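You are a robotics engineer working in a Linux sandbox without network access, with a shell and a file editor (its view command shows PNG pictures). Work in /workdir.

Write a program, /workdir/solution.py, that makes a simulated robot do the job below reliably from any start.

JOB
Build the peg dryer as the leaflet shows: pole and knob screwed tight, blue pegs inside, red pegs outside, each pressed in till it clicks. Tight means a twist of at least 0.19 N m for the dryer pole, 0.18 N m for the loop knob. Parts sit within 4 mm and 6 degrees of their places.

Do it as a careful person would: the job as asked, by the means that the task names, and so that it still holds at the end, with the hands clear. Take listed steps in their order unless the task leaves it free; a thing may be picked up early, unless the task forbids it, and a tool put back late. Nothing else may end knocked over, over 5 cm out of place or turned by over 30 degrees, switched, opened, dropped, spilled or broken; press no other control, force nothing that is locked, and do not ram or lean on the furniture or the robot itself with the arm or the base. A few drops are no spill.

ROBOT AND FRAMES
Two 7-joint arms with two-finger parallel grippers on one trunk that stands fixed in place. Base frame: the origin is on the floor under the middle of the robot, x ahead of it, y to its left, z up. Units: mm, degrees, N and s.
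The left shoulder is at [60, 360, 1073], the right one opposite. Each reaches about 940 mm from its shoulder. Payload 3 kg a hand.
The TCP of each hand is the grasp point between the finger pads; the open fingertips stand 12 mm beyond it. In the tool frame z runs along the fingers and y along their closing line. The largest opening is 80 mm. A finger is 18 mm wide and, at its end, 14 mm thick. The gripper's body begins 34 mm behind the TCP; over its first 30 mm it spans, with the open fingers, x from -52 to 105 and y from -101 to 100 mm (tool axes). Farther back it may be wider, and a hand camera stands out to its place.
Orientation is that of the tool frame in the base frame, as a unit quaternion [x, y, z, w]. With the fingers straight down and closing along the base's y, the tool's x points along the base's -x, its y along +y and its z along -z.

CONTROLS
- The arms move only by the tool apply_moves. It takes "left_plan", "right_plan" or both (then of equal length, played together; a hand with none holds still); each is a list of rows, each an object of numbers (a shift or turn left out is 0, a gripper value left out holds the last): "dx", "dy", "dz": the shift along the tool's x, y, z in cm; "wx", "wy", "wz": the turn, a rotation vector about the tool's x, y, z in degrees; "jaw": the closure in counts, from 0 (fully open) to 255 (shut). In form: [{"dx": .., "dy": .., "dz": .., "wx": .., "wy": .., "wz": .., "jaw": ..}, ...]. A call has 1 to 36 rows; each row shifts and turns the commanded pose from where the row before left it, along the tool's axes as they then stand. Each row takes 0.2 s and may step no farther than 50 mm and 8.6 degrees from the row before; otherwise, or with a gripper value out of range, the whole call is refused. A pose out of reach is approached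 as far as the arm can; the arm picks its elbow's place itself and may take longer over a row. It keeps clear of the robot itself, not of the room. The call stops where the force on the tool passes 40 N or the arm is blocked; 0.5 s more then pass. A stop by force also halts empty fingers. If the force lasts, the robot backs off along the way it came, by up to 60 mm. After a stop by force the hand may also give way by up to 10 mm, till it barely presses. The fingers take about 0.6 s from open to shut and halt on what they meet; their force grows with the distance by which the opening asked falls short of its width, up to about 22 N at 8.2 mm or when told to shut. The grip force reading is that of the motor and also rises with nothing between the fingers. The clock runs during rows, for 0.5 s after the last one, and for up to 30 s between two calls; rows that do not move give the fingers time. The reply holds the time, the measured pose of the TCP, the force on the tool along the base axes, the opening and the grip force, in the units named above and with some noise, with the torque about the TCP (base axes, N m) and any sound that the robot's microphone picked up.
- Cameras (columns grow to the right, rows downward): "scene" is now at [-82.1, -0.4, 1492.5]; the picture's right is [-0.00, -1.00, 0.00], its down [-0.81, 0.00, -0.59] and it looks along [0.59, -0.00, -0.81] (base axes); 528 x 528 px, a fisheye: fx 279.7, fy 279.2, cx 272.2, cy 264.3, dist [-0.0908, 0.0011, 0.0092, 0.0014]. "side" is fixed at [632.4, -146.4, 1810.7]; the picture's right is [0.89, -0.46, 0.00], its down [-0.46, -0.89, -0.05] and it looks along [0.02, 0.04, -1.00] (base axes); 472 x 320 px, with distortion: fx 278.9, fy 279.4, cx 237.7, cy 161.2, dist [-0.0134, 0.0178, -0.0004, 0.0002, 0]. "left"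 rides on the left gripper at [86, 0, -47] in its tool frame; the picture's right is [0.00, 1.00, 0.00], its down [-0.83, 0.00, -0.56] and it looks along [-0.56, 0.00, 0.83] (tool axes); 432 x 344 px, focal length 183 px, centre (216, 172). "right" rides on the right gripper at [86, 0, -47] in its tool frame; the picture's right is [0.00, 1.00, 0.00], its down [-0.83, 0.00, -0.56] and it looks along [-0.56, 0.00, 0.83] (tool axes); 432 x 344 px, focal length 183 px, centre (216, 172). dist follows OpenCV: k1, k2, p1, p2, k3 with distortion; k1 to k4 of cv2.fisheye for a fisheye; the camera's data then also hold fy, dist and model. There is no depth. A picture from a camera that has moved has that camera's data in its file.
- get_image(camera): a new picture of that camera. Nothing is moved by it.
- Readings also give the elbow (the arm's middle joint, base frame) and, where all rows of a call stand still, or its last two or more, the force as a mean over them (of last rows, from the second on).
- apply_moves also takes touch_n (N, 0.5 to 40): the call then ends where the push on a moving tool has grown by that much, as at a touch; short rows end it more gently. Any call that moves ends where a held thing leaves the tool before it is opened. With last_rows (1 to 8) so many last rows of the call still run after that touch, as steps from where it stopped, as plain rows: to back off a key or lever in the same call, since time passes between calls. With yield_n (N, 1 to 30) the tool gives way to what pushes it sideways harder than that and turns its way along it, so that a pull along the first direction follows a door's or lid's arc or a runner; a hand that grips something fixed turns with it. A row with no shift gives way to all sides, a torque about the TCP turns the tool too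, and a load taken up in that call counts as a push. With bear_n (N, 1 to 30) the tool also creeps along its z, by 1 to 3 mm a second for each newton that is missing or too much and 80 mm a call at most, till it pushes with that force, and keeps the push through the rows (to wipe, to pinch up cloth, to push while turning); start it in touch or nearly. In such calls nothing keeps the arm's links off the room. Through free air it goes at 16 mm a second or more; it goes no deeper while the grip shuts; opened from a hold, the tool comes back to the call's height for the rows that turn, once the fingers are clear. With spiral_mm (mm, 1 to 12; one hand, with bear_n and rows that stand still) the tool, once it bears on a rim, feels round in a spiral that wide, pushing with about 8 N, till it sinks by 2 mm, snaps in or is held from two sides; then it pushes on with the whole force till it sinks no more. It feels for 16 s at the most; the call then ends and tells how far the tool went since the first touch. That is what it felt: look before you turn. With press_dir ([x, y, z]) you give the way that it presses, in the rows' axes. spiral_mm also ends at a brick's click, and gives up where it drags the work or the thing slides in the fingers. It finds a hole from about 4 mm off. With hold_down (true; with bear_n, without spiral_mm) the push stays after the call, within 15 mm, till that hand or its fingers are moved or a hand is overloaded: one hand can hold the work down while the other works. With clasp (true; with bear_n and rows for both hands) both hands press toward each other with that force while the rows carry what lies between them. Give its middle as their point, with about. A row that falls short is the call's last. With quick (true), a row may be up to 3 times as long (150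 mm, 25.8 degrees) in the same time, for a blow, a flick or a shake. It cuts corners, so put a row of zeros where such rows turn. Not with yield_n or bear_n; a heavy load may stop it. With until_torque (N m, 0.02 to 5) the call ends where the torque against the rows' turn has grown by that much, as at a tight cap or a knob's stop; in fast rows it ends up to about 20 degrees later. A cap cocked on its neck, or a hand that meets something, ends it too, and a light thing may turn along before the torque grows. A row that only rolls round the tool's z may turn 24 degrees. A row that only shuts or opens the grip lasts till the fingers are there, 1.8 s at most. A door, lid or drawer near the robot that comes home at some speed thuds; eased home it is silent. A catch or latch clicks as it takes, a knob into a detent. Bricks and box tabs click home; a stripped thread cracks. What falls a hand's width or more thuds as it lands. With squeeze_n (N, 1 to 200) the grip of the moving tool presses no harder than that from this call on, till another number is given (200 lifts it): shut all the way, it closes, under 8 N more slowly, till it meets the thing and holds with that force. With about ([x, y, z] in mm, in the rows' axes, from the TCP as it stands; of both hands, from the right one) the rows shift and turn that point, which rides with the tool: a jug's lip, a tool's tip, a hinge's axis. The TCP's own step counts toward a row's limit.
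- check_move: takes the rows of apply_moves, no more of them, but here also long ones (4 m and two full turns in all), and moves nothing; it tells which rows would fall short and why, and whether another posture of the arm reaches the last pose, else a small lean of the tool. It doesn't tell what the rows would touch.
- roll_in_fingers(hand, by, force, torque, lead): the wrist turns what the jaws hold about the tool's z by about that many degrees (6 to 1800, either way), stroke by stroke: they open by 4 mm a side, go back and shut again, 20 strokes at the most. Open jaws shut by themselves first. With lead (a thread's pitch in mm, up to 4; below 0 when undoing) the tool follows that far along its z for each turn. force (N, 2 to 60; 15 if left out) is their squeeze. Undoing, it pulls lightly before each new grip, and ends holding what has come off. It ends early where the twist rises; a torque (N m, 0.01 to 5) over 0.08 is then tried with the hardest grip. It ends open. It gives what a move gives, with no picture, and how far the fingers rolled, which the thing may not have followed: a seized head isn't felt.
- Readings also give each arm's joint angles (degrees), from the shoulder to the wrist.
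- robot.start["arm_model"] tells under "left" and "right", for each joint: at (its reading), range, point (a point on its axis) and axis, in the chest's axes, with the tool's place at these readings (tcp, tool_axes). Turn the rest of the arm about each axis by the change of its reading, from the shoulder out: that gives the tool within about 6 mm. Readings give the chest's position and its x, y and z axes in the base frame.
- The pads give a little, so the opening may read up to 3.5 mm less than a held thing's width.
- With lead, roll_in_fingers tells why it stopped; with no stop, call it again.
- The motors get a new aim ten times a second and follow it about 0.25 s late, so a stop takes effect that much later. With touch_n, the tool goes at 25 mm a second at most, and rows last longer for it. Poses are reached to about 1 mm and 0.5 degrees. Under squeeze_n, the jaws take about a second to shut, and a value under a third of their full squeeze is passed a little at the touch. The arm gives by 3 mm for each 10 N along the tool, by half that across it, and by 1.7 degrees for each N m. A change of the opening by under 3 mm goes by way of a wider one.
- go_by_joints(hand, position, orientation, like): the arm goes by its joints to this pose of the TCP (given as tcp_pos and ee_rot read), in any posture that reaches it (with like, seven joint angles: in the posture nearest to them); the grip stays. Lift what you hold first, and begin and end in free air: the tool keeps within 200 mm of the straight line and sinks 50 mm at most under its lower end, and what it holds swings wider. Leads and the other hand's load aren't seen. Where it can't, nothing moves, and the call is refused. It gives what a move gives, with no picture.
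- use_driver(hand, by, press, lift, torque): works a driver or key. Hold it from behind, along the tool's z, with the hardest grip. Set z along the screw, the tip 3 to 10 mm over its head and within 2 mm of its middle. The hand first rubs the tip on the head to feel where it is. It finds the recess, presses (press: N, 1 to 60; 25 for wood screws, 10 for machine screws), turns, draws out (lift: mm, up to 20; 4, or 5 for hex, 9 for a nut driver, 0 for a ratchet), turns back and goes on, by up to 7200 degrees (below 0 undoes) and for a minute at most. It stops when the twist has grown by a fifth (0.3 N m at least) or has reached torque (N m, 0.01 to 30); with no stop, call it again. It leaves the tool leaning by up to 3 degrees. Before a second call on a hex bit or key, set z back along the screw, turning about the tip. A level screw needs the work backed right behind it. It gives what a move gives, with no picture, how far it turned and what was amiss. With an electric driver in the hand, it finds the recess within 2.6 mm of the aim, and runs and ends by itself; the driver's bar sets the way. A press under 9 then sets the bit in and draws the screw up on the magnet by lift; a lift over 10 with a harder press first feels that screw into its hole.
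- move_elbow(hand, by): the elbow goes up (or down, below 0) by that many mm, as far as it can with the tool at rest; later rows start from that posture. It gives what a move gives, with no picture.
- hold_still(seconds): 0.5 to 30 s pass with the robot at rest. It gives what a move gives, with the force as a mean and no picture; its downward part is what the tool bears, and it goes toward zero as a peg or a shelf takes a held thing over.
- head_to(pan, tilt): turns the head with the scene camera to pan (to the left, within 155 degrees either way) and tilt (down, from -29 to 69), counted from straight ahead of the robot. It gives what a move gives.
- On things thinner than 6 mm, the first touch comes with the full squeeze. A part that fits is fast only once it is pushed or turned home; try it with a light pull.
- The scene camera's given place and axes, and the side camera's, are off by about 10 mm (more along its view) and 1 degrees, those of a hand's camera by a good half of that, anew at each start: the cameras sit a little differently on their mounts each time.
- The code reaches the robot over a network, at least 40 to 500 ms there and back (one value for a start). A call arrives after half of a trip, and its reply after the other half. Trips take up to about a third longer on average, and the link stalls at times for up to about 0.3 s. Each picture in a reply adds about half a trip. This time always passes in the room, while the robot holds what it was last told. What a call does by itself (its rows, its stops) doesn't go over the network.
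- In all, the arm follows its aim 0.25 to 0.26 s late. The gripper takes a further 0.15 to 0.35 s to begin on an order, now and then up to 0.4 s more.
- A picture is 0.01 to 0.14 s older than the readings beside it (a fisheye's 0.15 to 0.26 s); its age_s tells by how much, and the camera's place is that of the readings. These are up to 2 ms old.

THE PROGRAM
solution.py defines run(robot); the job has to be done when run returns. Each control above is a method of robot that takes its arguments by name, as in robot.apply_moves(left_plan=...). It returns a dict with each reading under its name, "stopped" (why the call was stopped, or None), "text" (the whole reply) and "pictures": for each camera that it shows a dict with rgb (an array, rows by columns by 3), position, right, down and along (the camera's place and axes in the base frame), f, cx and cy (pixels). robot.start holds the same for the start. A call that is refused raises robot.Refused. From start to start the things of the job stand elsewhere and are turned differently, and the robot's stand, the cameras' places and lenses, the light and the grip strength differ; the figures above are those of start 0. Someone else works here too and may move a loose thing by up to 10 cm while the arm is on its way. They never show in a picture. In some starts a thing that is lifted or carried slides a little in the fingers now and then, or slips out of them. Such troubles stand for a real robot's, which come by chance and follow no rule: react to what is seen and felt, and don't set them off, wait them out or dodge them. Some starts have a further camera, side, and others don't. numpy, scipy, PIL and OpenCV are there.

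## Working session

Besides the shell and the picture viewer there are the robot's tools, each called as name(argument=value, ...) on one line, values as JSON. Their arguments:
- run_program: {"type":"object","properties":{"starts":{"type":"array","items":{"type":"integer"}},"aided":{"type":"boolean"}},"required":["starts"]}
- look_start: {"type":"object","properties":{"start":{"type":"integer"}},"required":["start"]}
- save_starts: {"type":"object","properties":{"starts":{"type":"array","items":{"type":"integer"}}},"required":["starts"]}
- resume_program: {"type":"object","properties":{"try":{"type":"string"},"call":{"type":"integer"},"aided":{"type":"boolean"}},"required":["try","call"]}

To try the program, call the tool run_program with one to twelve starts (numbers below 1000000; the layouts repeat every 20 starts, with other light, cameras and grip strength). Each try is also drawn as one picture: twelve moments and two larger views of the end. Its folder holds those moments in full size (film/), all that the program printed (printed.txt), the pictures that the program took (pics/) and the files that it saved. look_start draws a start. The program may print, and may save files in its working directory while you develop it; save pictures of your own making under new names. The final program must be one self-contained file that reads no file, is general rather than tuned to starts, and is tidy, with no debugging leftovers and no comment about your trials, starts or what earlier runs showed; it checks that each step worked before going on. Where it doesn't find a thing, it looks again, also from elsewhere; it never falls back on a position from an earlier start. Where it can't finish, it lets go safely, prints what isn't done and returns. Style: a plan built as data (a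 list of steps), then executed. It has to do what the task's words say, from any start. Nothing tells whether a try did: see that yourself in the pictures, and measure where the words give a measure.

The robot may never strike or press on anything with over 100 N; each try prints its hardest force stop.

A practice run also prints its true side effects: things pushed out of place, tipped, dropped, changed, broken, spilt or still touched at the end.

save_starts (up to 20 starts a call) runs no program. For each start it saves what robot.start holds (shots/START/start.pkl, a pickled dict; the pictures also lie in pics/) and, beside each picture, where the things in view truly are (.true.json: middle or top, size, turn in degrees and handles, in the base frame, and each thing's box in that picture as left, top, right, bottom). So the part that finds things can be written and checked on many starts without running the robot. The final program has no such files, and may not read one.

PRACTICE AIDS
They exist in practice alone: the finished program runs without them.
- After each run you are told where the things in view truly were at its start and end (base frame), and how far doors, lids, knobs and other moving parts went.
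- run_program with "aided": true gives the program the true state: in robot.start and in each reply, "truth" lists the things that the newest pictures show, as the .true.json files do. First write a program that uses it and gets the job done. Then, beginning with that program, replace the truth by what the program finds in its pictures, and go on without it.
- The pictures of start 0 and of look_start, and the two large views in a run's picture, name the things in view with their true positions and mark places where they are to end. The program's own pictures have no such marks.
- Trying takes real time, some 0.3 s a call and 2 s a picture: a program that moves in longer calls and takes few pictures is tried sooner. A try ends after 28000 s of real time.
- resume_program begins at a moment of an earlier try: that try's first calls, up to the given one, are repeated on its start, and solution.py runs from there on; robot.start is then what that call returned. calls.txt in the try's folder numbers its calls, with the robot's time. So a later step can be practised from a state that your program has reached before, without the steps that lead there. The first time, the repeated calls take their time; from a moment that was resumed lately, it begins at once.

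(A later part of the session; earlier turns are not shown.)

View /workdir/runs/034_start114/film.png

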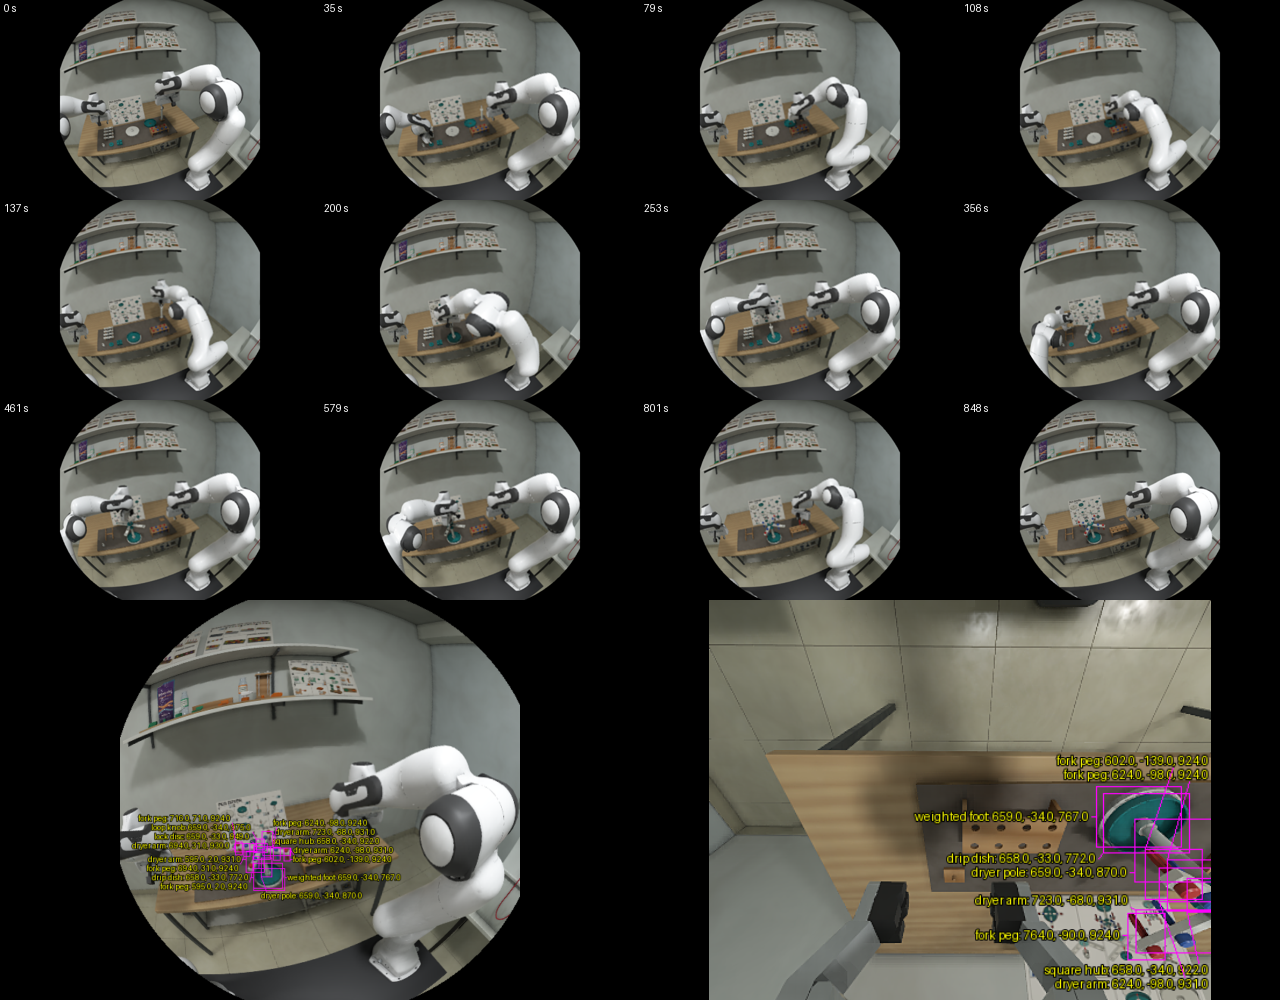

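run_program(starts=[120,121,122,123,124,125,126,127,128,129,130,131])

```text
start 120: the program ran to its end; ended at 1019 s after 423 calls; force stops 0; side effects: none; picture: runs/035_start120/film.png
truly, at the start (base frame, mm): weighted foot middle [765.0, -39.0, 767.0], turned -89.0 degrees; drip dish middle [828.0, -263.0, 758.0], turned -89.0 degrees; square hub middle [633.0, 125.0, 760.0], turned -89.0 degrees; lock disc middle [632.0, 220.0, 753.0], turned -89.0 degrees; dryer arm middle [719.0, 241.0, 766.0], turned -89.0 degrees; dryer arm middle [771.0, 242.0, 766.0], turned -89.0 degrees; dryer arm middle [823.0, 242.0, 766.0], turned -89.0 degrees; dryer arm middle [875.0, 243.0, 766.0], turned -89.0 degrees; dryer pole middle [839.0, -413.0, 855.0], turned -89.0 degrees; loop knob middle [631.0, 310.0, 770.0], turned -89.0 degrees; fork peg middle [631.0, -372.0, 790.0], turned -89.0 degrees; fork peg middle [676.0, -372.0, 790.0], turned -89.0 degrees; fork peg middle [630.0, -282.0, 790.0], turned -89.0 degrees; fork peg middle [675.0, -237.0, 790.0], turned -89.0 degrees; fork peg middle [631.0, -327.0, 790.0], turned -89.0 degrees; fork peg middle [676.0, -327.0, 790.0], turned -89.0 degrees
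truly, at the end (base frame, mm): weighted foot middle [660.0, -30.0, 767.0], turned -90.0 degrees; drip dish middle [661.0, -30.0, 772.0], turned -88.0 degrees; square hub middle [660.0, -31.0, 922.0], turned -117.0 degrees; lock disc middle [660.0, -30.0, 949.0], turned -96.0 degrees; dryer arm middle [726.0, -64.0, 931.0], turned -27.0 degrees; dryer arm middle [596.0, 4.0, 931.0], turned 152.0 degrees; dryer arm middle [694.0, 34.0, 931.0], turned 63.0 degrees; dryer arm middle [626.0, -96.0, 931.0], turned -117.0 degrees; dryer pole middle [660.0, -30.0, 870.0], turned -25.0 degrees; loop knob middle [660.0, -30.0, 975.0], turned 66.0 degrees; fork peg middle [626.0, -96.0, 924.0], turned -87.0 degrees; fork peg middle [605.0, -136.0, 924.0], turned -89.0 degrees; fork peg middle [596.0, 4.0, 924.0], turned -103.0 degrees; fork peg middle [766.0, -86.0, 924.0], turned -87.0 degrees; fork peg middle [694.0, 34.0, 924.0], turned -107.0 degrees; fork peg middle [715.0, 75.0, 924.0], turned -87.0 degrees
done: move the hands aside
done: find the parts on the left
done: find the parts on the right
done: look for parts that are still missing
done: stand the foot within reach
done: lay the dish on the foot
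done: start the pole on its thread
done: screw the pole down
done: tighten the pole
done: measure the pole
done: put the hub on
done: put arm 1 in
put arm 2 in: the part slipped out of the fingers
done: put arm 2 in
done: put arm 3 in
done: put arm 4 in
done: lay the disc on
done: start the knob on its thread
done: screw the knob down
done: tighten the knob
done: measure the arms
done: press in the blue peg on arm 1
done: press in the blue peg on arm 2
done: press in the blue peg on arm 3
done: press in the blue peg on arm 4
done: press in the red peg on arm 1
done: press in the red peg on arm 2
done: press in the red peg on arm 3
press in the red peg on arm 4: the part slipped out of the fingers
done: press in the red peg on arm 4
done: take the hands away

start 121: the program ran to its end; ended at 965 s after 376 calls; force stops 0; side effects: none; picture: runs/035_start121/film.png
truly, at the start (base frame, mm): weighted foot middle [758.0, -24.0, 767.0], turned -89.0 degrees; drip dish middle [821.0, -248.0, 758.0], turned -89.0 degrees; square hub middle [625.0, 139.0, 760.0], turned -89.0 degrees; lock disc middle [624.0, 234.0, 753.0], turned -89.0 degrees; dryer arm middle [711.0, 256.0, 766.0], turned -89.0 degrees; dryer arm middle [763.0, 256.0, 766.0], turned -89.0 degrees; dryer arm middle [815.0, 257.0, 766.0], turned -89.0 degrees; dryer arm middle [867.0, 258.0, 766.0], turned -89.0 degrees; dryer pole middle [833.0, -398.0, 855.0], turned -89.0 degrees; loop knob middle [623.0, 324.0, 770.0], turned -89.0 degrees; fork peg middle [625.0, -358.0, 790.0], turned -89.0 degrees; fork peg middle [670.0, -358.0, 790.0], turned -89.0 degrees; fork peg middle [624.0, -268.0, 790.0], turned -89.0 degrees; fork peg middle [668.0, -223.0, 790.0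], turned -89.0 degrees; fork peg middle [624.0, -313.0, 790.0], turned -89.0 degrees; fork peg middle [669.0, -313.0, 790.0], turned -89.0 degrees
truly, at the end (base frame, mm): weighted foot middle [658.0, -30.0, 767.0], turned -91.0 degrees; drip dish middle [658.0, -30.0, 772.0], turned -89.0 degrees; square hub middle [658.0, -30.0, 922.0], turned -117.0 degrees; lock disc middle [658.0, -30.0, 949.0], turned -97.0 degrees; dryer arm middle [724.0, -62.0, 931.0], turned -26.0 degrees; dryer arm middle [593.0, 4.0, 931.0], turned 152.0 degrees; dryer arm middle [691.0, 36.0, 931.0], turned 63.0 degrees; dryer arm middle [625.0, -95.0, 931.0], turned -117.0 degrees; dryer pole middle [658.0, -30.0, 870.0], turned -55.0 degrees; loop knob middle [658.0, -30.0, 975.0], turned 8.0 degrees; fork peg middle [625.0, -95.0, 924.0], turned -116.0 degrees; fork peg middle [605.0, -137.0, 924.0], turned -86.0 degrees; fork peg middle [593.0, 4.0, 924.0], turned -116.0 degrees; fork peg middle [765.0, -82.0, 924.0], turned -86.0 degrees; fork peg middle [691.0, 36.0, 924.0], turned -116.0 degrees; fork peg middle [712.0, 77.0, 924.0], turned -116.0 degrees
done: move the hands aside
done: find the parts on the left
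done: find the parts on the right
done: look for parts that are still missing
done: stand the foot within reach
done: lay the dish on the foot
done: start the pole on its thread
done: screw the pole down
done: tighten the pole
done: measure the pole
done: put the hub on
put arm 1 in: the part slipped out of the fingers
done: put arm 1 in
done: put arm 2 in
done: put arm 3 in
put arm 4 in: the arm is no longer in the fingers
done: put arm 4 in
done: lay the disc on
done: start the knob on its thread
done: screw the knob down
done: tighten the knob
done: measure the arms
done: press in the blue peg on arm 1
done: press in the blue peg on arm 2
done: press in the blue peg on arm 3
done: press in the blue peg on arm 4
done: press in the red peg on arm 1
done: press in the red peg on arm 2
done: press in the red peg on arm 3
done: press in the red peg on arm 4
done: take the hands away

start 122: the program ran to its end; ended at 859 s after 344 calls; force stops 0; side effects: none; picture: runs/035_start122/film.png
truly, at the start (base frame, mm): weighted foot middle [742.0, -25.0, 767.0], turned -90.0 degrees; drip dish middle [802.0, -250.0, 758.0], turned -90.0 degrees; square hub middle [613.0, 140.0, 760.0], turned -90.0 degrees; lock disc middle [613.0, 235.0, 753.0], turned -90.0 degrees; dryer arm middle [700.0, 255.0, 766.0], turned -90.0 degrees; dryer arm middle [752.0, 255.0, 766.0], turned -90.0 degrees; dryer arm middle [804.0, 255.0, 766.0], turned -90.0 degrees; dryer arm middle [856.0, 255.0, 766.0], turned -90.0 degrees; dryer pole middle [811.0, -400.0, 855.0], turned -90.0 degrees; loop knob middle [613.0, 325.0, 770.0], turned -90.0 degrees; fork peg middle [604.0, -357.0, 790.0], turned -90.0 degrees; fork peg middle [649.0, -357.0, 790.0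], turned -90.0 degrees; fork peg middle [604.0, -267.0, 790.0], turned -90.0 degrees; fork peg middle [649.0, -222.0, 790.0], turned -90.0 degrees; fork peg middle [604.0, -312.0, 790.0], turned -90.0 degrees; fork peg middle [649.0, -312.0, 790.0], turned -90.0 degrees
truly, at the end (base frame, mm): weighted foot middle [659.0, -36.0, 767.0], turned -99.0 degrees; drip dish middle [659.0, -36.0, 772.0], turned -99.0 degrees; square hub middle [660.0, -37.0, 922.0], turned -119.0 degrees; lock disc middle [660.0, -36.0, 949.0], turned -98.0 degrees; dryer arm middle [724.0, -72.0, 931.0], turned -29.0 degrees; dryer arm middle [595.0, -2.0, 930.0], turned 152.0 degrees; dryer arm middle [695.0, 27.0, 930.0], turned 61.0 degrees; dryer arm middle [624.0, -101.0, 931.0], turned -119.0 degrees; dryer pole middle [659.0, -36.0, 870.0], turned -66.0 degrees; loop knob middle [659.0, -36.0, 975.0], turned 4.0 degrees; fork peg middle [624.0, -101.0, 924.0], turned -119.0 degrees; fork peg middle [602.0, -141.0, 924.0], turned -89.0 degrees; fork peg middle [595.0, -2.0, 924.0], turned -103.0 degrees; fork peg middle [764.0, -94.0, 924.0], turned -89.0 degrees; fork peg middle [695.0, 27.0, 924.0], turned -119.0 degrees; fork peg middle [717.0, 68.0, 924.0], turned -118.0 degrees
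done: move the hands aside
done: find the parts on the left
done: find the parts on the right
done: look for parts that are still missing
done: stand the foot within reach
done: lay the dish on the foot
done: start the pole on its thread
done: screw the pole down
done: tighten the pole
done: measure the pole
done: put the hub on
done: put arm 1 in
done: put arm 2 in
done: put arm 3 in
done: put arm 4 in
done: lay the disc on
done: start the knob on its thread
done: screw the knob down
done: tighten the knob
done: measure the arms
done: press in the blue peg on arm 1
done: press in the blue peg on arm 2
done: press in the blue peg on arm 3
done: press in the blue peg on arm 4
done: press in the red peg on arm 1
done: press in the red peg on arm 2
done: press in the red peg on arm 3
done: press in the red peg on arm 4
done: take the hands away

start 123: the program ran to its end; ended at 799 s after 349 calls; force stops 0; side effects: none; picture: runs/035_start123/film.png
truly, at the start (base frame, mm): weighted foot middle [750.0, -40.0, 767.0], turned -92.0 degrees; drip dish middle [804.0, -266.0, 758.0], turned -92.0 degrees; square hub middle [625.0, 129.0, 760.0], turned -92.0 degrees; lock disc middle [627.0, 224.0, 753.0], turned -92.0 degrees; dryer arm middle [715.0, 241.0, 766.0], turned -92.0 degrees; dryer arm middle [767.0, 240.0, 766.0], turned -92.0 degrees; dryer arm middle [819.0, 238.0, 766.0], turned -92.0 degrees; dryer arm middle [871.0, 237.0, 766.0], turned -92.0 degrees; dryer pole middle [810.0, -417.0, 855.0], turned -92.0 degrees; loop knob middle [630.0, 314.0, 770.0], turned -92.0 degrees; fork peg middle [604.0, -368.0, 790.0], turned -92.0 degrees; fork peg middle [649.0, -370.0, 790.0], turned -92.0 degrees; fork peg middle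 [606.0, -278.0, 790.0], turned -92.0 degrees; fork peg middle [652.0, -235.0, 790.0], turned -92.0 degrees; fork peg middle [605.0, -323.0, 790.0], turned -92.0 degrees; fork peg middle [650.0, -325.0, 790.0], turned -92.0 degrees
truly, at the end (base frame, mm): weighted foot middle [662.0, -28.0, 767.0], turned -95.0 degrees; drip dish middle [663.0, -27.0, 772.0], turned -95.0 degrees; square hub middle [663.0, -28.0, 922.0], turned -117.0 degrees; lock disc middle [663.0, -28.0, 949.0], turned -100.0 degrees; dryer arm middle [728.0, -62.0, 931.0], turned -28.0 degrees; dryer arm middle [598.0, 6.0, 931.0], turned 153.0 degrees; dryer arm middle [697.0, 37.0, 931.0], turned 62.0 degrees; dryer arm middle [629.0, -93.0, 931.0], turned -117.0 degrees; dryer pole middle [662.0, -28.0, 870.0], turned -45.0 degrees; loop knob middle [662.0, -28.0, 975.0], turned 20.0 degrees; fork peg middle [629.0, -93.0, 924.0], turned -104.0 degrees; fork peg middle [608.0, -134.0, 924.0], turned -93.0 degrees; fork peg middle [598.0, 6.0, 924.0], turned -121.0 degrees; fork peg middle [768.0, -84.0, 924.0], turned -146.0 degrees; fork peg middle [697.0, 37.0, 924.0], turned -105.0 degrees; fork peg middle [719.0, 77.0, 924.0], turned -104.0 degrees
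done: move the hands aside
done: find the parts on the left
done: find the parts on the right
done: look for parts that are still missing
done: stand the foot within reach
done: lay the dish on the foot
done: start the pole on its thread
done: screw the pole down
done: tighten the pole
done: measure the pole
done: put the hub on
done: put arm 1 in
done: put arm 2 in
done: put arm 3 in
done: put arm 4 in
done: lay the disc on
done: start the knob on its thread
done: screw the knob down
done: tighten the knob
done: measure the arms
done: press in the blue peg on arm 1
done: press in the blue peg on arm 2
done: press in the blue peg on arm 3
done: press in the blue peg on arm 4
done: press in the red peg on arm 1
done: press in the red peg on arm 2
done: press in the red peg on arm 3
done: press in the red peg on arm 4
done: take the hands away

start 124: the program ran to its end; ended at 904 s after 371 calls; force stops 0; side effects: none; picture: runs/035_start124/film.png
truly, at the start (base frame, mm): weighted foot middle [760.0, -20.0, 767.0], turned -90.0 degrees; drip dish middle [820.0, -245.0, 758.0], turned -90.0 degrees; square hub middle [630.0, 145.0, 760.0], turned -90.0 degrees; lock disc middle [630.0, 240.0, 753.0], turned -90.0 degrees; dryer arm middle [717.0, 260.0, 766.0], turned -90.0 degrees; dryer arm middle [769.0, 260.0, 766.0], turned -90.0 degrees; dryer arm middle [821.0, 260.0, 766.0], turned -90.0 degrees; dryer arm middle [873.0, 260.0, 766.0], turned -90.0 degrees; dryer pole middle [830.0, -395.0, 855.0], turned -90.0 degrees; loop knob middle [630.0, 330.0, 770.0], turned -90.0 degrees; fork peg middle [622.0, -352.0, 790.0], turned -90.0 degrees; fork peg middle [667.0, -352.0, 790.0], turned -90.0 degrees; fork peg middle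 [622.0, -262.0, 790.0], turned -90.0 degrees; fork peg middle [667.0, -217.0, 790.0], turned -90.0 degrees; fork peg middle [622.0, -307.0, 790.0], turned -90.0 degrees; fork peg middle [667.0, -307.0, 790.0], turned -90.0 degrees
truly, at the end (base frame, mm): weighted foot middle [659.0, -31.0, 767.0], turned -97.0 degrees; drip dish middle [660.0, -31.0, 772.0], turned -94.0 degrees; square hub middle [660.0, -30.0, 922.0], turned -118.0 degrees; lock disc middle [660.0, -30.0, 949.0], turned -98.0 degrees; dryer arm middle [725.0, -65.0, 931.0], turned -28.0 degrees; dryer arm middle [596.0, 5.0, 931.0], turned 151.0 degrees; dryer arm middle [695.0, 34.0, 931.0], turned 61.0 degrees; dryer arm middle [626.0, -95.0, 930.0], turned -118.0 degrees; dryer pole middle [659.0, -31.0, 870.0], turned -63.0 degrees; loop knob middle [659.0, -30.0, 975.0], turned 21.0 degrees; fork peg middle [626.0, -95.0, 924.0], turned -118.0 degrees; fork peg middle [604.0, -135.0, 924.0], turned -88.0 degrees; fork peg middle [596.0, 5.0, 924.0], turned -119.0 degrees; fork peg middle [765.0, -87.0, 924.0], turned -88.0 degrees; fork peg middle [695.0, 34.0, 924.0], turned -118.0 degrees; fork peg middle [717.0, 74.0, 924.0], turned -103.0 degrees
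done: move the hands aside
done: find the parts on the left
done: find the parts on the right
done: look for parts that are still missing
done: stand the foot within reach
done: lay the dish on the foot
done: start the pole on its thread
done: screw the pole down
done: tighten the pole
done: measure the pole
put the hub on: the hub does not go into its place
done: put the hub on
done: put arm 1 in
done: put arm 2 in
done: put arm 3 in
done: put arm 4 in
done: lay the disc on
done: start the knob on its thread
done: screw the knob down
done: tighten the knob
done: measure the arms
done: press in the blue peg on arm 1
done: press in the blue peg on arm 2
done: press in the blue peg on arm 3
done: press in the blue peg on arm 4
done: press in the red peg on arm 1
done: press in the red peg on arm 2
done: press in the red peg on arm 3
done: press in the red peg on arm 4
done: take the hands away

start 125: the program ran to its end; ended at 1267 s after 565 calls; force stops 0; side effects: none; picture: runs/035_start125/film.png
truly, at the start (base frame, mm): weighted foot middle [763.0, -32.0, 767.0], turned -89.0 degrees; drip dish middle [827.0, -256.0, 758.0], turned -89.0 degrees; square hub middle [629.0, 130.0, 760.0], turned -89.0 degrees; lock disc middle [628.0, 225.0, 753.0], turned -89.0 degrees; dryer arm middle [714.0, 247.0, 766.0], turned -89.0 degrees; dryer arm middle [766.0, 248.0, 766.0], turned -89.0 degrees; dryer arm middle [818.0, 249.0, 766.0], turned -89.0 degrees; dryer arm middle [870.0, 250.0, 766.0], turned -89.0 degrees; dryer pole middle [841.0, -406.0, 855.0], turned -89.0 degrees; loop knob middle [626.0, 315.0, 770.0], turned -89.0 degrees; fork peg middle [632.0, -367.0, 790.0], turned -89.0 degrees; fork peg middle [677.0,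 -367.0, 790.0], turned -89.0 degrees; fork peg middle [630.0, -277.0, 790.0], turned -89.0 degrees; fork peg middle [674.0, -232.0, 790.0], turned -89.0 degrees; fork peg middle [631.0, -322.0, 790.0], turned -89.0 degrees; fork peg middle [676.0, -322.0, 790.0], turned -89.0 degrees
truly, at the end (base frame, mm): weighted foot middle [658.0, -37.0, 767.0], turned -131.0 degrees; drip dish middle [659.0, -38.0, 772.0], turned -130.0 degrees; square hub middle [658.0, -37.0, 922.0], turned 143.0 degrees; lock disc middle [658.0, -37.0, 949.0], turned -87.0 degrees; dryer arm middle [716.0, -82.0, 931.0], turned -37.0 degrees; dryer arm middle [600.0, 7.0, 931.0], turned 142.0 degrees; dryer arm middle [702.0, 21.0, 931.0], turned 53.0 degrees; dryer arm middle [614.0, -95.0, 931.0], turned -128.0 degrees; dryer pole middle [658.0, -37.0, 870.0], turned -79.0 degrees; loop knob middle [658.0, -37.0, 975.0], turned -137.0 degrees; fork peg middle [614.0, -95.0, 924.0], turned -127.0 degrees; fork peg middle [585.0, -131.0, 924.0], turned -96.0 degrees; fork peg middle [600.0, 7.0, 924.0], turned -111.0 degrees; fork peg middle [753.0, -110.0, 924.0], turned -96.0 degrees; fork peg middle [702.0, 21.0, 924.0], turned -141.0 degrees; fork peg middle [730.0, 58.0, 924.0], turned -95.0 degrees
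done: move the hands aside
done: find the parts on the left
done: find the parts on the right
done: look for parts that are still missing
done: stand the foot within reach
done: lay the dish on the foot
done: start the pole on its thread
done: screw the pole down
done: tighten the pole
done: measure the pole
put the hub on: the fingers missed the hub
put the hub on: the hub does not go into its place
put the hub on: the hub does not go into its place
done: put the hub on
done: put arm 1 in
done: put arm 2 in
done: put arm 3 in
put arm 4 in: the arm is no longer where it was
done: put arm 4 in
done: lay the disc on
start the knob on its thread: the knob does not go into its place
start the knob on its thread: the knob does not go into its place
done: start the knob on its thread
done: screw the knob down
done: tighten the knob
done: measure the arms
done: press in the blue peg on arm 1
done: press in the blue peg on arm 2
done: press in the blue peg on arm 3
done: press in the blue peg on arm 4
done: press in the red peg on arm 1
done: press in the red peg on arm 2
done: press in the red peg on arm 3
done: press in the red peg on arm 4
done: take the hands away

start 126: the program ran to its end; ended at 936 s after 348 calls; force stops 0; side effects: none; picture: runs/035_start126/film.png
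truly, at the start (base frame, mm): weighted foot middle [760.0, -20.0, 767.0], turned -90.0 degrees; drip dish middle [820.0, -245.0, 758.0], turned -90.0 degrees; square hub middle [630.0, 145.0, 760.0], turned -90.0 degrees; lock disc middle [630.0, 240.0, 753.0], turned -90.0 degrees; dryer arm middle [717.0, 260.0, 766.0], turned -90.0 degrees; dryer arm middle [769.0, 260.0, 766.0], turned -90.0 degrees; dryer arm middle [821.0, 260.0, 766.0], turned -90.0 degrees; dryer arm middle [873.0, 260.0, 766.0], turned -90.0 degrees; dryer pole middle [830.0, -395.0, 855.0], turned -90.0 degrees; loop knob middle [630.0, 330.0, 770.0], turned -90.0 degrees; fork peg middle [622.0, -352.0, 790.0], turned -90.0 degrees; fork peg middle [667.0, -352.0, 790.0], turned -90.0 degrees; fork peg middle [622.0, -262.0, 790.0], turned -90.0 degrees; fork peg middle [667.0, -217.0, 790.0], turned -90.0 degrees; fork peg middle [622.0, -307.0, 790.0], turned -90.0 degrees; fork peg middle [667.0, -307.0, 790.0], turned -90.0 degrees
truly, at the end (base frame, mm): weighted foot middle [659.0, -34.0, 767.0], turned -92.0 degrees; drip dish middle [659.0, -35.0, 772.0], turned -91.0 degrees; square hub middle [659.0, -34.0, 922.0], turned -117.0 degrees; lock disc middle [658.0, -34.0, 949.0], turned -96.0 degrees; dryer arm middle [724.0, -68.0, 931.0], turned -27.0 degrees; dryer arm middle [593.0, -2.0, 931.0], turned 153.0 degrees; dryer arm middle [692.0, 31.0, 931.0], turned 63.0 degrees; dryer arm middle [626.0, -100.0, 931.0], turned -116.0 degrees; dryer pole middle [659.0, -34.0, 870.0], turned -57.0 degrees; loop knob middle [659.0, -34.0, 975.0], turned -83.0 degrees; fork peg middle [626.0, -100.0, 924.0], turned -86.0 degrees; fork peg middle [606.0, -141.0, 924.0],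 turned -86.0 degrees; fork peg middle [593.0, -2.0, 924.0], turned -87.0 degrees; fork peg middle [765.0, -89.0, 924.0], turned -72.0 degrees; fork peg middle [692.0, 31.0, 924.0], turned -132.0 degrees; fork peg middle [712.0, 72.0, 924.0], turned -131.0 degrees
done: move the hands aside
done: find the parts on the left
done: find the parts on the right
done: look for parts that are still missing
done: stand the foot within reach
done: lay the dish on the foot
done: start the pole on its thread
done: screw the pole down
done: tighten the pole
done: measure the pole
done: put the hub on
done: put arm 1 in
done: put arm 2 in
done: put arm 3 in
done: put arm 4 in
done: lay the disc on
done: start the knob on its thread
done: screw the knob down
done: tighten the knob
done: measure the arms
done: press in the blue peg on arm 1
done: press in the blue peg on arm 2
done: press in the blue peg on arm 3
done: press in the blue peg on arm 4
done: press in the red peg on arm 1
done: press in the red peg on arm 2
done: press in the red peg on arm 3
done: press in the red peg on arm 4
done: take the hands away

start 127: the program ran to its end; ended at 906 s after 396 calls; force stops 0; side effects: none; picture: runs/035_start127/film.png
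truly, at the start (base frame, mm): weighted foot middle [757.0, -28.0, 767.0], turned -90.0 degrees; drip dish middle [818.0, -253.0, 758.0], turned -90.0 degrees; square hub middle [626.0, 136.0, 760.0], turned -90.0 degrees; lock disc middle [626.0, 231.0, 753.0], turned -90.0 degrees; dryer arm middle [712.0, 252.0, 766.0], turned -90.0 degrees; dryer arm middle [764.0, 252.0, 766.0], turned -90.0 degrees; dryer arm middle [816.0, 252.0, 766.0], turned -90.0 degrees; dryer arm middle [868.0, 253.0, 766.0], turned -90.0 degrees; dryer pole middle [829.0, -403.0, 855.0], turned -90.0 degrees; loop knob middle [625.0, 321.0, 770.0], turned -90.0 degrees; fork peg middle [622.0, -361.0, 790.0], turned -90.0 degrees; fork peg middle [667.0, -361.0, 790.0], turned -90.0 degrees; fork peg middle [621.0, -271.0, 790.0], turned -90.0 degrees; fork peg middle [666.0, -226.0, 790.0], turned -90.0 degrees; fork peg middle [621.0, -316.0, 790.0], turned -90.0 degrees; fork peg middle [666.0, -316.0, 790.0], turned -90.0 degrees
truly, at the end (base frame, mm): weighted foot middle [660.0, -30.0, 767.0], turned -90.0 degrees; drip dish middle [659.0, -31.0, 772.0], turned -87.0 degrees; square hub middle [660.0, -31.0, 922.0], turned -118.0 degrees; lock disc middle [660.0, -30.0, 949.0], turned -96.0 degrees; dryer arm middle [724.0, -66.0, 931.0], turned -29.0 degrees; dryer arm middle [596.0, 3.0, 931.0], turned 151.0 degrees; dryer arm middle [696.0, 33.0, 931.0], turned 61.0 degrees; dryer arm middle [626.0, -96.0, 930.0], turned -117.0 degrees; dryer pole middle [660.0, -30.0, 870.0], turned -53.0 degrees; loop knob middle [660.0, -30.0, 975.0], turned 6.0 degrees; fork peg middle [626.0, -96.0, 924.0], turned -94.0 degrees; fork peg middle [605.0, -137.0, 924.0], turned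 -87.0 degrees; fork peg middle [596.0, 3.0, 924.0], turned -118.0 degrees; fork peg middle [765.0, -88.0, 924.0], turned -88.0 degrees; fork peg middle [696.0, 33.0, 924.0], turned -119.0 degrees; fork peg middle [718.0, 73.0, 924.0], turned -118.0 degrees
done: move the hands aside
done: find the parts on the left
done: find the parts on the right
done: look for parts that are still missing
done: stand the foot within reach
done: lay the dish on the foot
done: start the pole on its thread
done: screw the pole down
done: tighten the pole
done: measure the pole
put the hub on: the part slipped out of the fingers
done: put the hub on
done: put arm 1 in
put arm 2 in: the part slipped out of the fingers
done: put arm 2 in
done: put arm 3 in
done: put arm 4 in
done: lay the disc on
done: start the knob on its thread
done: screw the knob down
done: tighten the knob
done: measure the arms
done: press in the blue peg on arm 1
done: press in the blue peg on arm 2
done: press in the blue peg on arm 3
done: press in the blue peg on arm 4
done: press in the red peg on arm 1
done: press in the red peg on arm 2
done: press in the red peg on arm 3
done: press in the red peg on arm 4
done: take the hands away

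start 128: the program ran to its end; ended at 2591 s after 679 calls; force stops 0; side effects: dryer hub on the floor; dryer arm on the floor; dryer arm on the floor; dryer arm on the floor; dryer arm on the floor; picture: runs/035_start128/film.png
truly, at the start (base frame, mm): weighted foot middle [750.0, -16.0, 767.0], turned -89.0 degrees; drip dish middle [815.0, -240.0, 758.0], turned -89.0 degrees; square hub middle [616.0, 145.0, 760.0], turned -89.0 degrees; lock disc middle [614.0, 240.0, 753.0], turned -89.0 degrees; dryer arm middle [700.0, 263.0, 766.0], turned -89.0 degrees; dryer arm middle [752.0, 264.0, 766.0], turned -89.0 degrees; dryer arm middle [804.0, 265.0, 766.0], turned -89.0 degrees; dryer arm middle [856.0, 266.0, 766.0], turned -89.0 degrees; dryer pole middle [829.0, -390.0, 855.0], turned -89.0 degrees; loop knob middle [612.0, 330.0, 770.0], turned -89.0 degrees; fork peg middle [620.0, -352.0, 790.0], turned -89.0 degrees; fork peg middle [665.0, -351.0, 790.0], turned -89.0 degrees; fork peg middle [618.0, -262.0, 790.0], turned -89.0 degrees; fork peg middle [662.0, -216.0, 790.0], turned -89.0 degrees; fork peg middle [619.0, -307.0, 790.0], turned -89.0 degrees; fork peg middle [664.0, -306.0, 790.0], turned -89.0 degrees
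truly, at the end (base frame, mm): weighted foot middle [661.0, -28.0, 767.0], turned -96.0 degrees; drip dish middle [660.0, -28.0, 772.0], turned -96.0 degrees; square hub middle [476.0, 21.0, 11.0], turned -18.0 degrees; lock disc middle [614.0, 240.0, 753.0], turned -89.0 degrees; dryer arm middle [447.0, 113.0, 14.0], turned 72.0 degrees; dryer arm middle [572.0, 279.0, 11.0], turned -161.0 degrees; dryer arm middle [404.0, 360.0, 11.0], turned 81.0 degrees; dryer arm middle [476.0, 256.0, 7.0], turned 98.0 degrees; dryer pole middle [661.0, -28.0, 870.0], turned -64.0 degrees; loop knob middle [612.0, 330.0, 770.0], turned -89.0 degrees; fork peg middle [620.0, -352.0, 790.0], turned -89.0 degrees; fork peg middle [665.0, -351.0, 790.0], turned -89.0 degrees; fork peg middle [618.0, -262.0, 790.0], turned -89.0 degrees; fork peg middle [662.0, -216.0, 790.0], turned -89.0 degrees; fork peg middle [619.0, -307.0, 790.0], turned -89.0 degrees; fork peg middle [664.0, -306.0, 790.0], turned -89.0 degrees
done: move the hands aside
done: find the parts on the left
done: find the parts on the right
done: look for parts that are still missing
done: stand the foot within reach
done: lay the dish on the foot
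done: start the pole on its thread
done: screw the pole down
done: tighten the pole
done: measure the pole
done: put the hub on
done: put arm 1 in
done: put arm 2 in
done: put arm 3 in
put arm 4 in: the dryer is not to be seen
put arm 4 in: there is no way to bring the arm 4 to its place
put arm 4 in: the arm 4 does not sit in its place
put arm 4 in: the arm 4 does not sit in its place
put arm 4 in: the arm is no longer where it was
put arm 4 in: the arm is no longer where it was
put arm 4 in: the arm is no longer where it was
put arm 4 in: the arm is no longer where it was
put arm 4 in: the arm is no longer where it was
put arm 4 in: the arm is no longer where it was
Not done: put arm 4 in; lay the disc on; start the knob on its thread; screw the knob down; tighten the knob; measure the arms; press in the blue peg on arm 1; press in the blue peg on arm 2; press in the blue peg on arm 3; press in the blue peg on arm 4; press in the red peg on arm 1; press in the red peg on arm 2; press in the red peg on arm 3; press in the red peg on arm 4; take the hands away

start 129: the program ran to its end; ended at 794 s after 347 calls; force stops 0; side effects: none; picture: runs/035_start129/film.png
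truly, at the start (base frame, mm): weighted foot middle [759.0, -17.0, 767.0], turned -89.0 degrees; drip dish middle [825.0, -241.0, 758.0], turned -89.0 degrees; square hub middle [625.0, 144.0, 760.0], turned -89.0 degrees; lock disc middle [623.0, 239.0, 753.0], turned -89.0 degrees; dryer arm middle [709.0, 262.0, 766.0], turned -89.0 degrees; dryer arm middle [761.0, 263.0, 766.0], turned -89.0 degrees; dryer arm middle [813.0, 264.0, 766.0], turned -89.0 degrees; dryer arm middle [865.0, 266.0, 766.0], turned -89.0 degrees; dryer pole middle [839.0, -390.0, 855.0], turned -89.0 degrees; loop knob middle [620.0, 329.0, 770.0], turned -89.0 degrees; fork peg middle [631.0, -353.0, 790.0], turned -89.0 degrees; fork peg middle [676.0, -352.0, 790.0], turned -89.0 degrees; fork peg middle [628.0, -263.0, 790.0], turned -89.0 degrees; fork peg middle [672.0, -217.0, 790.0], turned -89.0 degrees; fork peg middle [629.0, -308.0, 790.0], turned -89.0 degrees; fork peg middle [674.0, -307.0, 790.0], turned -89.0 degrees
truly, at the end (base frame, mm): weighted foot middle [658.0, -35.0, 767.0], turned -95.0 degrees; drip dish middle [658.0, -34.0, 772.0], turned -94.0 degrees; square hub middle [658.0, -35.0, 922.0], turned -118.0 degrees; lock disc middle [658.0, -35.0, 949.0], turned -95.0 degrees; dryer arm middle [723.0, -69.0, 931.0], turned -28.0 degrees; dryer arm middle [594.0, -1.0, 931.0], turned 153.0 degrees; dryer arm middle [693.0, 30.0, 931.0], turned 62.0 degrees; dryer arm middle [624.0, -100.0, 931.0], turned -118.0 degrees; dryer pole middle [658.0, -35.0, 870.0], turned -58.0 degrees; loop knob middle [658.0, -35.0, 975.0], turned 7.0 degrees; fork peg middle [624.0, -100.0, 924.0], turned -106.0 degrees; fork peg middle [603.0, -140.0, 924.0], turned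 -77.0 degrees; fork peg middle [594.0, -1.0, 924.0], turned -97.0 degrees; fork peg middle [764.0, -91.0, 924.0], turned -87.0 degrees; fork peg middle [693.0, 30.0, 924.0], turned -117.0 degrees; fork peg middle [715.0, 70.0, 924.0], turned -117.0 degrees
done: move the hands aside
done: find the parts on the left
done: find the parts on the right
done: look for parts that are still missing
done: stand the foot within reach
done: lay the dish on the foot
done: start the pole on its thread
done: screw the pole down
done: tighten the pole
done: measure the pole
done: put the hub on
done: put arm 1 in
done: put arm 2 in
done: put arm 3 in
done: put arm 4 in
done: lay the disc on
done: start the knob on its thread
done: screw the knob down
done: tighten the knob
done: measure the arms
done: press in the blue peg on arm 1
done: press in the blue peg on arm 2
done: press in the blue peg on arm 3
done: press in the blue peg on arm 4
done: press in the red peg on arm 1
done: press in the red peg on arm 2
done: press in the red peg on arm 3
done: press in the red peg on arm 4
done: take the hands away

start 130: the program ran to its end; ended at 787 s after 342 calls; force stops 0; side effects: none; picture: runs/035_start130/film.png
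truly, at the start (base frame, mm): weighted foot middle [755.0, -25.0, 767.0], turned -89.0 degrees; drip dish middle [817.0, -249.0, 758.0], turned -89.0 degrees; square hub middle [623.0, 139.0, 760.0], turned -89.0 degrees; lock disc middle [622.0, 234.0, 753.0], turned -89.0 degrees; dryer arm middle [709.0, 255.0, 766.0], turned -89.0 degrees; dryer arm middle [761.0, 255.0, 766.0], turned -89.0 degrees; dryer arm middle [813.0, 256.0, 766.0], turned -89.0 degrees; dryer arm middle [865.0, 256.0, 766.0], turned -89.0 degrees; dryer pole middle [828.0, -399.0, 855.0], turned -89.0 degrees; loop knob middle [622.0, 324.0, 770.0], turned -89.0 degrees; fork peg middle [620.0, -359.0, 790.0], turned -89.0 degrees; fork peg middle [665.0, -358.0, 790.0], turned -89.0 degrees; fork peg middle [619.0, -269.0, 790.0], turned -89.0 degrees; fork peg middle [664.0, -223.0, 790.0], turned -89.0 degrees; fork peg middle [620.0, -314.0, 790.0], turned -89.0 degrees; fork peg middle [665.0, -313.0, 790.0], turned -89.0 degrees
truly, at the end (base frame, mm): weighted foot middle [655.0, -26.0, 767.0], turned -105.0 degrees; drip dish middle [656.0, -26.0, 772.0], turned -103.0 degrees; square hub middle [656.0, -26.0, 922.0], turned -124.0 degrees; lock disc middle [656.0, -26.0, 949.0], turned -96.0 degrees; dryer arm middle [717.0, -66.0, 931.0], turned -34.0 degrees; dryer arm middle [595.0, 15.0, 931.0], turned 146.0 degrees; dryer arm middle [696.0, 35.0, 931.0], turned 56.0 degrees; dryer arm middle [616.0, -87.0, 931.0], turned -123.0 degrees; dryer pole middle [655.0, -26.0, 870.0], turned -69.0 degrees; loop knob middle [655.0, -26.0, 975.0], turned -39.0 degrees; fork peg middle [616.0, -87.0, 924.0], turned -65.0 degrees; fork peg middle [591.0, -125.0, 924.0],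 turned -92.0 degrees; fork peg middle [595.0, 15.0, 924.0], turned -93.0 degrees; fork peg middle [756.0, -92.0, 924.0], turned -93.0 degrees; fork peg middle [696.0, 35.0, 924.0], turned -123.0 degrees; fork peg middle [722.0, 74.0, 924.0], turned -34.0 degrees
done: move the hands aside
done: find the parts on the left
done: find the parts on the right
done: look for parts that are still missing
done: stand the foot within reach
done: lay the dish on the foot
done: start the pole on its thread
done: screw the pole down
done: tighten the pole
done: measure the pole
done: put the hub on
done: put arm 1 in
done: put arm 2 in
done: put arm 3 in
done: put arm 4 in
done: lay the disc on
done: start the knob on its thread
done: screw the knob down
done: tighten the knob
done: measure the arms
done: press in the blue peg on arm 1
done: press in the blue peg on arm 2
done: press in the blue peg on arm 3
done: press in the blue peg on arm 4
done: press in the red peg on arm 1
done: press in the red peg on arm 2
done: press in the red peg on arm 3
done: press in the red peg on arm 4
done: take the hands away

start 131: the program ran to its end; ended at 1775 s after 708 calls; force stops 0; side effects: none; picture: runs/035_start131/film.png
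truly, at the start (base frame, mm): weighted foot middle [764.0, -22.0, 767.0], turned -90.0 degrees; drip dish middle [824.0, -247.0, 758.0], turned -90.0 degrees; square hub middle [634.0, 143.0, 760.0], turned -90.0 degrees; lock disc middle [635.0, 238.0, 753.0], turned -90.0 degrees; dryer arm middle [722.0, 258.0, 766.0], turned -90.0 degrees; dryer arm middle [774.0, 258.0, 766.0], turned -90.0 degrees; dryer arm middle [826.0, 258.0, 766.0], turned -90.0 degrees; dryer arm middle [878.0, 258.0, 766.0], turned -90.0 degrees; dryer pole middle [834.0, -397.0, 855.0], turned -90.0 degrees; loop knob middle [635.0, 328.0, 770.0], turned -90.0 degrees; fork peg middle [626.0, -355.0, 790.0], turned -90.0 degrees; fork peg middle [671.0, -355.0, 790.0], turned -90.0 degrees; fork peg middle [627.0, -265.0, 790.0], turned -90.0 degrees; fork peg middle [672.0, -220.0, 790.0], turned -90.0 degrees; fork peg middle [626.0, -310.0, 790.0], turned -90.0 degrees; fork peg middle [671.0, -310.0, 790.0], turned -90.0 degrees
truly, at the end (base frame, mm): weighted foot middle [720.0, 50.0, 767.0], turned -79.0 degrees; drip dish middle [721.0, 51.0, 772.0], turned -77.0 degrees; square hub middle [720.0, 51.0, 922.0], turned -107.0 degrees; lock disc middle [635.0, 238.0, 753.0], turned -90.0 degrees; dryer arm middle [790.0, 30.0, 928.0], turned -17.0 degrees; dryer arm middle [650.0, 73.0, 928.0], turned 163.0 degrees; dryer arm middle [741.0, 121.0, 928.0], turned 73.0 degrees; dryer arm middle [580.0, -196.0, 760.0], turned -114.0 degrees; dryer pole middle [720.0, 50.0, 870.0], turned -95.0 degrees; loop knob middle [635.0, 328.0, 770.0], turned -90.0 degrees; fork peg middle [626.0, -354.0, 790.0], turned -90.0 degrees; fork peg middle [671.0, -355.0, 790.0], turned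 -90.0 degrees; fork peg middle [627.0, -264.0, 790.0], turned -90.0 degrees; fork peg middle [672.0, -220.0, 790.0], turned -90.0 degrees; fork peg middle [626.0, -309.0, 790.0], turned -90.0 degrees; fork peg middle [671.0, -310.0, 790.0], turned -90.0 degrees
done: move the hands aside
done: find the parts on the left
done: find the parts on the right
done: look for parts that are still missing
done: stand the foot within reach
done: lay the dish on the foot
start the pole on its thread: the part slipped out of the fingers
done: start the pole on its thread
done: screw the pole down
done: tighten the pole
done: measure the pole
put the hub on: the part slipped out of the fingers
done: put the hub on
put arm 1 in: the fingers met something on the way to the arm
put arm 1 in: the arm is no longer where it was
done: put arm 1 in
done: put arm 2 in
put arm 3 in: the part slipped out of the fingers
done: put arm 3 in
put arm 4 in: the part slipped out of the fingers
put arm 4 in: the arm 4 does not sit in its place
put arm 4 in: no arm is to be seen where it can be gripped
put arm 4 in: no arm is to be seen where it can be gripped
put arm 4 in: no arm is to be seen where it can be gripped
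put arm 4 in: no arm is to be seen where it can be gripped
put arm 4 in: no arm is to be seen where it can be gripped
put arm 4 in: no arm is to be seen where it can be gripped
put arm 4 in: no arm is to be seen where it can be gripped
put arm 4 in: no arm is to be seen where it can be gripped
Not done: put arm 4 in; lay the disc on; start the knob on its thread; screw the knob down; tighten the knob; measure the arms; press in the blue peg on arm 1; press in the blue peg on arm 2; press in the blue peg on arm 3; press in the blue peg on arm 4; press in the red peg on arm 1; press in the red peg on arm 2; press in the red peg on arm 3; press in the red peg on arm 4; take the hands away
```

```bash
cd /workdir; cat dev/fin.py; ls runs/035_start128 runs/035_start128/film; ls runs/035_start128/pics | wc -l; head -c 1500 runs/035_start128/calls.txt; cat dev/rep.py
```

```text
"""views from the pictures of a run of the final program"""
exec(open('/workdir/dev/rep.py').read().split("if __name__")[0])
import json
from PIL import Image
def picmap(run):
    calls=[l.split() for l in open('/workdir/runs/'+run+'/calls.txt')]
    gets=[int(c[0]) for c in calls if c[-1]=='get_image']
    return dict(zip(gets,[p for p in sorted(glob.glob('/workdir/runs/'+run+'/pics/*.png')) if not p.split('/')[-1].startswith('000')]))
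def fview(run,j,n,width=80):
    p=picmap(run)[n]; d=json.load(open(p.replace('.png','.json'))); d={k:np.array(v) if isinstance(v,list) else v for k,v in d.items()}
    d['rgb']=np.array(Image.open(p).convert('RGB')); h=j.hands['left' if 'left' in p else 'right']; h.width=width
    nom=shift(*(d['position']+h.offset)); nom[:3,:3]=Rotation.from_matrix(np.array([d[k] for k in('right','down','along')]).T).as_matrix()
    v=View(h,d,nom); v.raw=d['rgb']; v.name=str(n); v.truth=None; return v
runs/035_start128:
calls.txt
film
film.png
pics
printed.txt
solution.py

runs/035_start128/film:
00_0s.png
01_66s.png
02_124s.png
03_201s.png
04_319s.png
05_544s.png
06_886s.png
07_1111s.png
08_1405s.png
09_1754s.png
10_2173s.png
11_2591s.png
586
1 2.0 s apply_moves
2 3.6 s apply_moves
3 5.9 s apply_moves
4 6.0 s get_image
5 8.1 s apply_moves
6 8.3 s get_image
7 22.6 s apply_moves
8 22.7 s get_image
9 26.6 s apply_moves
10 26.7 s get_image
11 29.4 s apply_moves
12 29.5 s get_image
13 33.6 s apply_moves
14 33.8 s get_image
15 35.4 s move_elbow
16 37.1 s apply_moves
17 37.3 s get_image
18 40.8 s apply_moves
19 40.9 s get_image
20 49.5 s apply_moves
21 51.8 s apply_moves
22 52.0 s get_image
23 53.9 s apply_moves
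24 54.0 s get_image
25 59.6 s apply_moves
26 59.8 s get_image
27 63.6 s apply_moves
28 63.8 s get_image
29 66.3 s apply_moves
30 66.4 s get_image
31 70.5 s apply_moves
32 70.6 s get_image
33 72.4 s apply_moves
34 72.5 s get_image
35 75.9 s apply_moves
36 76.0 s get_image
37 82.8 s move_elbow
38 85.5 s apply_moves
39 85.6 s get_image
40 89.4 s apply_moves
41 89.5 s get_image
42 91.8 s apply_moves
43 93.8 s apply_moves
44 93.9 s get_image
45 96.8 s apply_moves
46 99.3 s apply_moves
47 99.4 s get_image
48 100.7 s move_elbow
49 102.9 s apply_moves
50 103.0 s get_image
51 106.6 s apply_moves
52 106.8 s get_image
53 108.9 s apply_moves
54 113.0 s apply_moves
55 113.1 s get_image
56 117.7 s apply_moves
57 120.2 s apply_moves
58 120.3 s get_image
59 124.1 s apply_moves
60 124.2 s get_image
61 128.0 s apply_moves
62 128.2 s get_image
63 130.9 s apply_moves
64 134.8 s apply_moves
65 135.0 s get_image
66 138.4 s apply_moves
67 146.3 s apply_moves
68 147.7 s apply_moves
69 148.5 s apply_moves
70 151.6 s apply_moves
71 151.8 """offline: rebuild job and view from a run's vNNNN.pkl"""
exec(open('/workdir/dev/off.py').read())
_w=open('/workdir/dev/wrap.py').read()
exec(_w[_w.index('def _body'):_w.index('def _flush')])
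_st=pickle.load(open('/workdir/shots/0/start.pkl','rb'))
class Fake:
    start=_st
    class Refused(Exception): pass
    def get_image(s,camera): return {'pictures':{camera:s.pic}}
def rd(run): return glob.glob('/workdir/runs/'+run)[0] if '/' not in run else run
def load(run,n,when='before',job=None):
    rec=pickle.load(open('%s/v%04d.pkl'%(rd(run),n),'rb'))
    pic=dict(rec['pic']); pic['rgb']=cv2.imdecode(np.frombuffer(pic['rgb'],np.uint8),1)
    r=Fake(); r.pic=pic; j=Job(r); _restore(j,rec['before']); h=j.hands[rec['side']]; v=h.look()
    if when=='after':
        _restore(j,rec['after'])
        if h.load and v.load: v.load.pose=v.tool@h.hold
    if job: v.hand=job.hands[rec['side']]
    v.raw=pic['rgb']; v.name='%s:%d'%(run[:11],n); v.truth=rec['truth']
    return j,v
def looks(run): return sorted(int(f[-8:-4]) for f in glob.glob(rd(run)+'/v*.pkl'))
def draw(run,ns,out='/tmp/o.png',cols=2,S=2,when='after',half=None,centre=None,bare=False):
    ims=[]
    for n in ns:
        j,v=load(run,n,when); bodies=[] if bare else [b for b in j.bodies if b.shape.colour]+v.riders[2:]
        ims.append(overlay(v,bodies,j.bodies,S=S,half=half,centre=centre))
    sheet(ims,out,cols)
if __name__=='__main__' and len(sys.argv)>2 and sys.argv[0].endswith('rep.py'):
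    o=dict(a.split('=') for a in sys.argv[2:] if '=' in a)
    draw(sys.argv[1],[int(a) for a in sys.argv[2:] if '=' not in a],**{k:(v if k in('out','when') else eval(v)) for k,v in o.items()})
```

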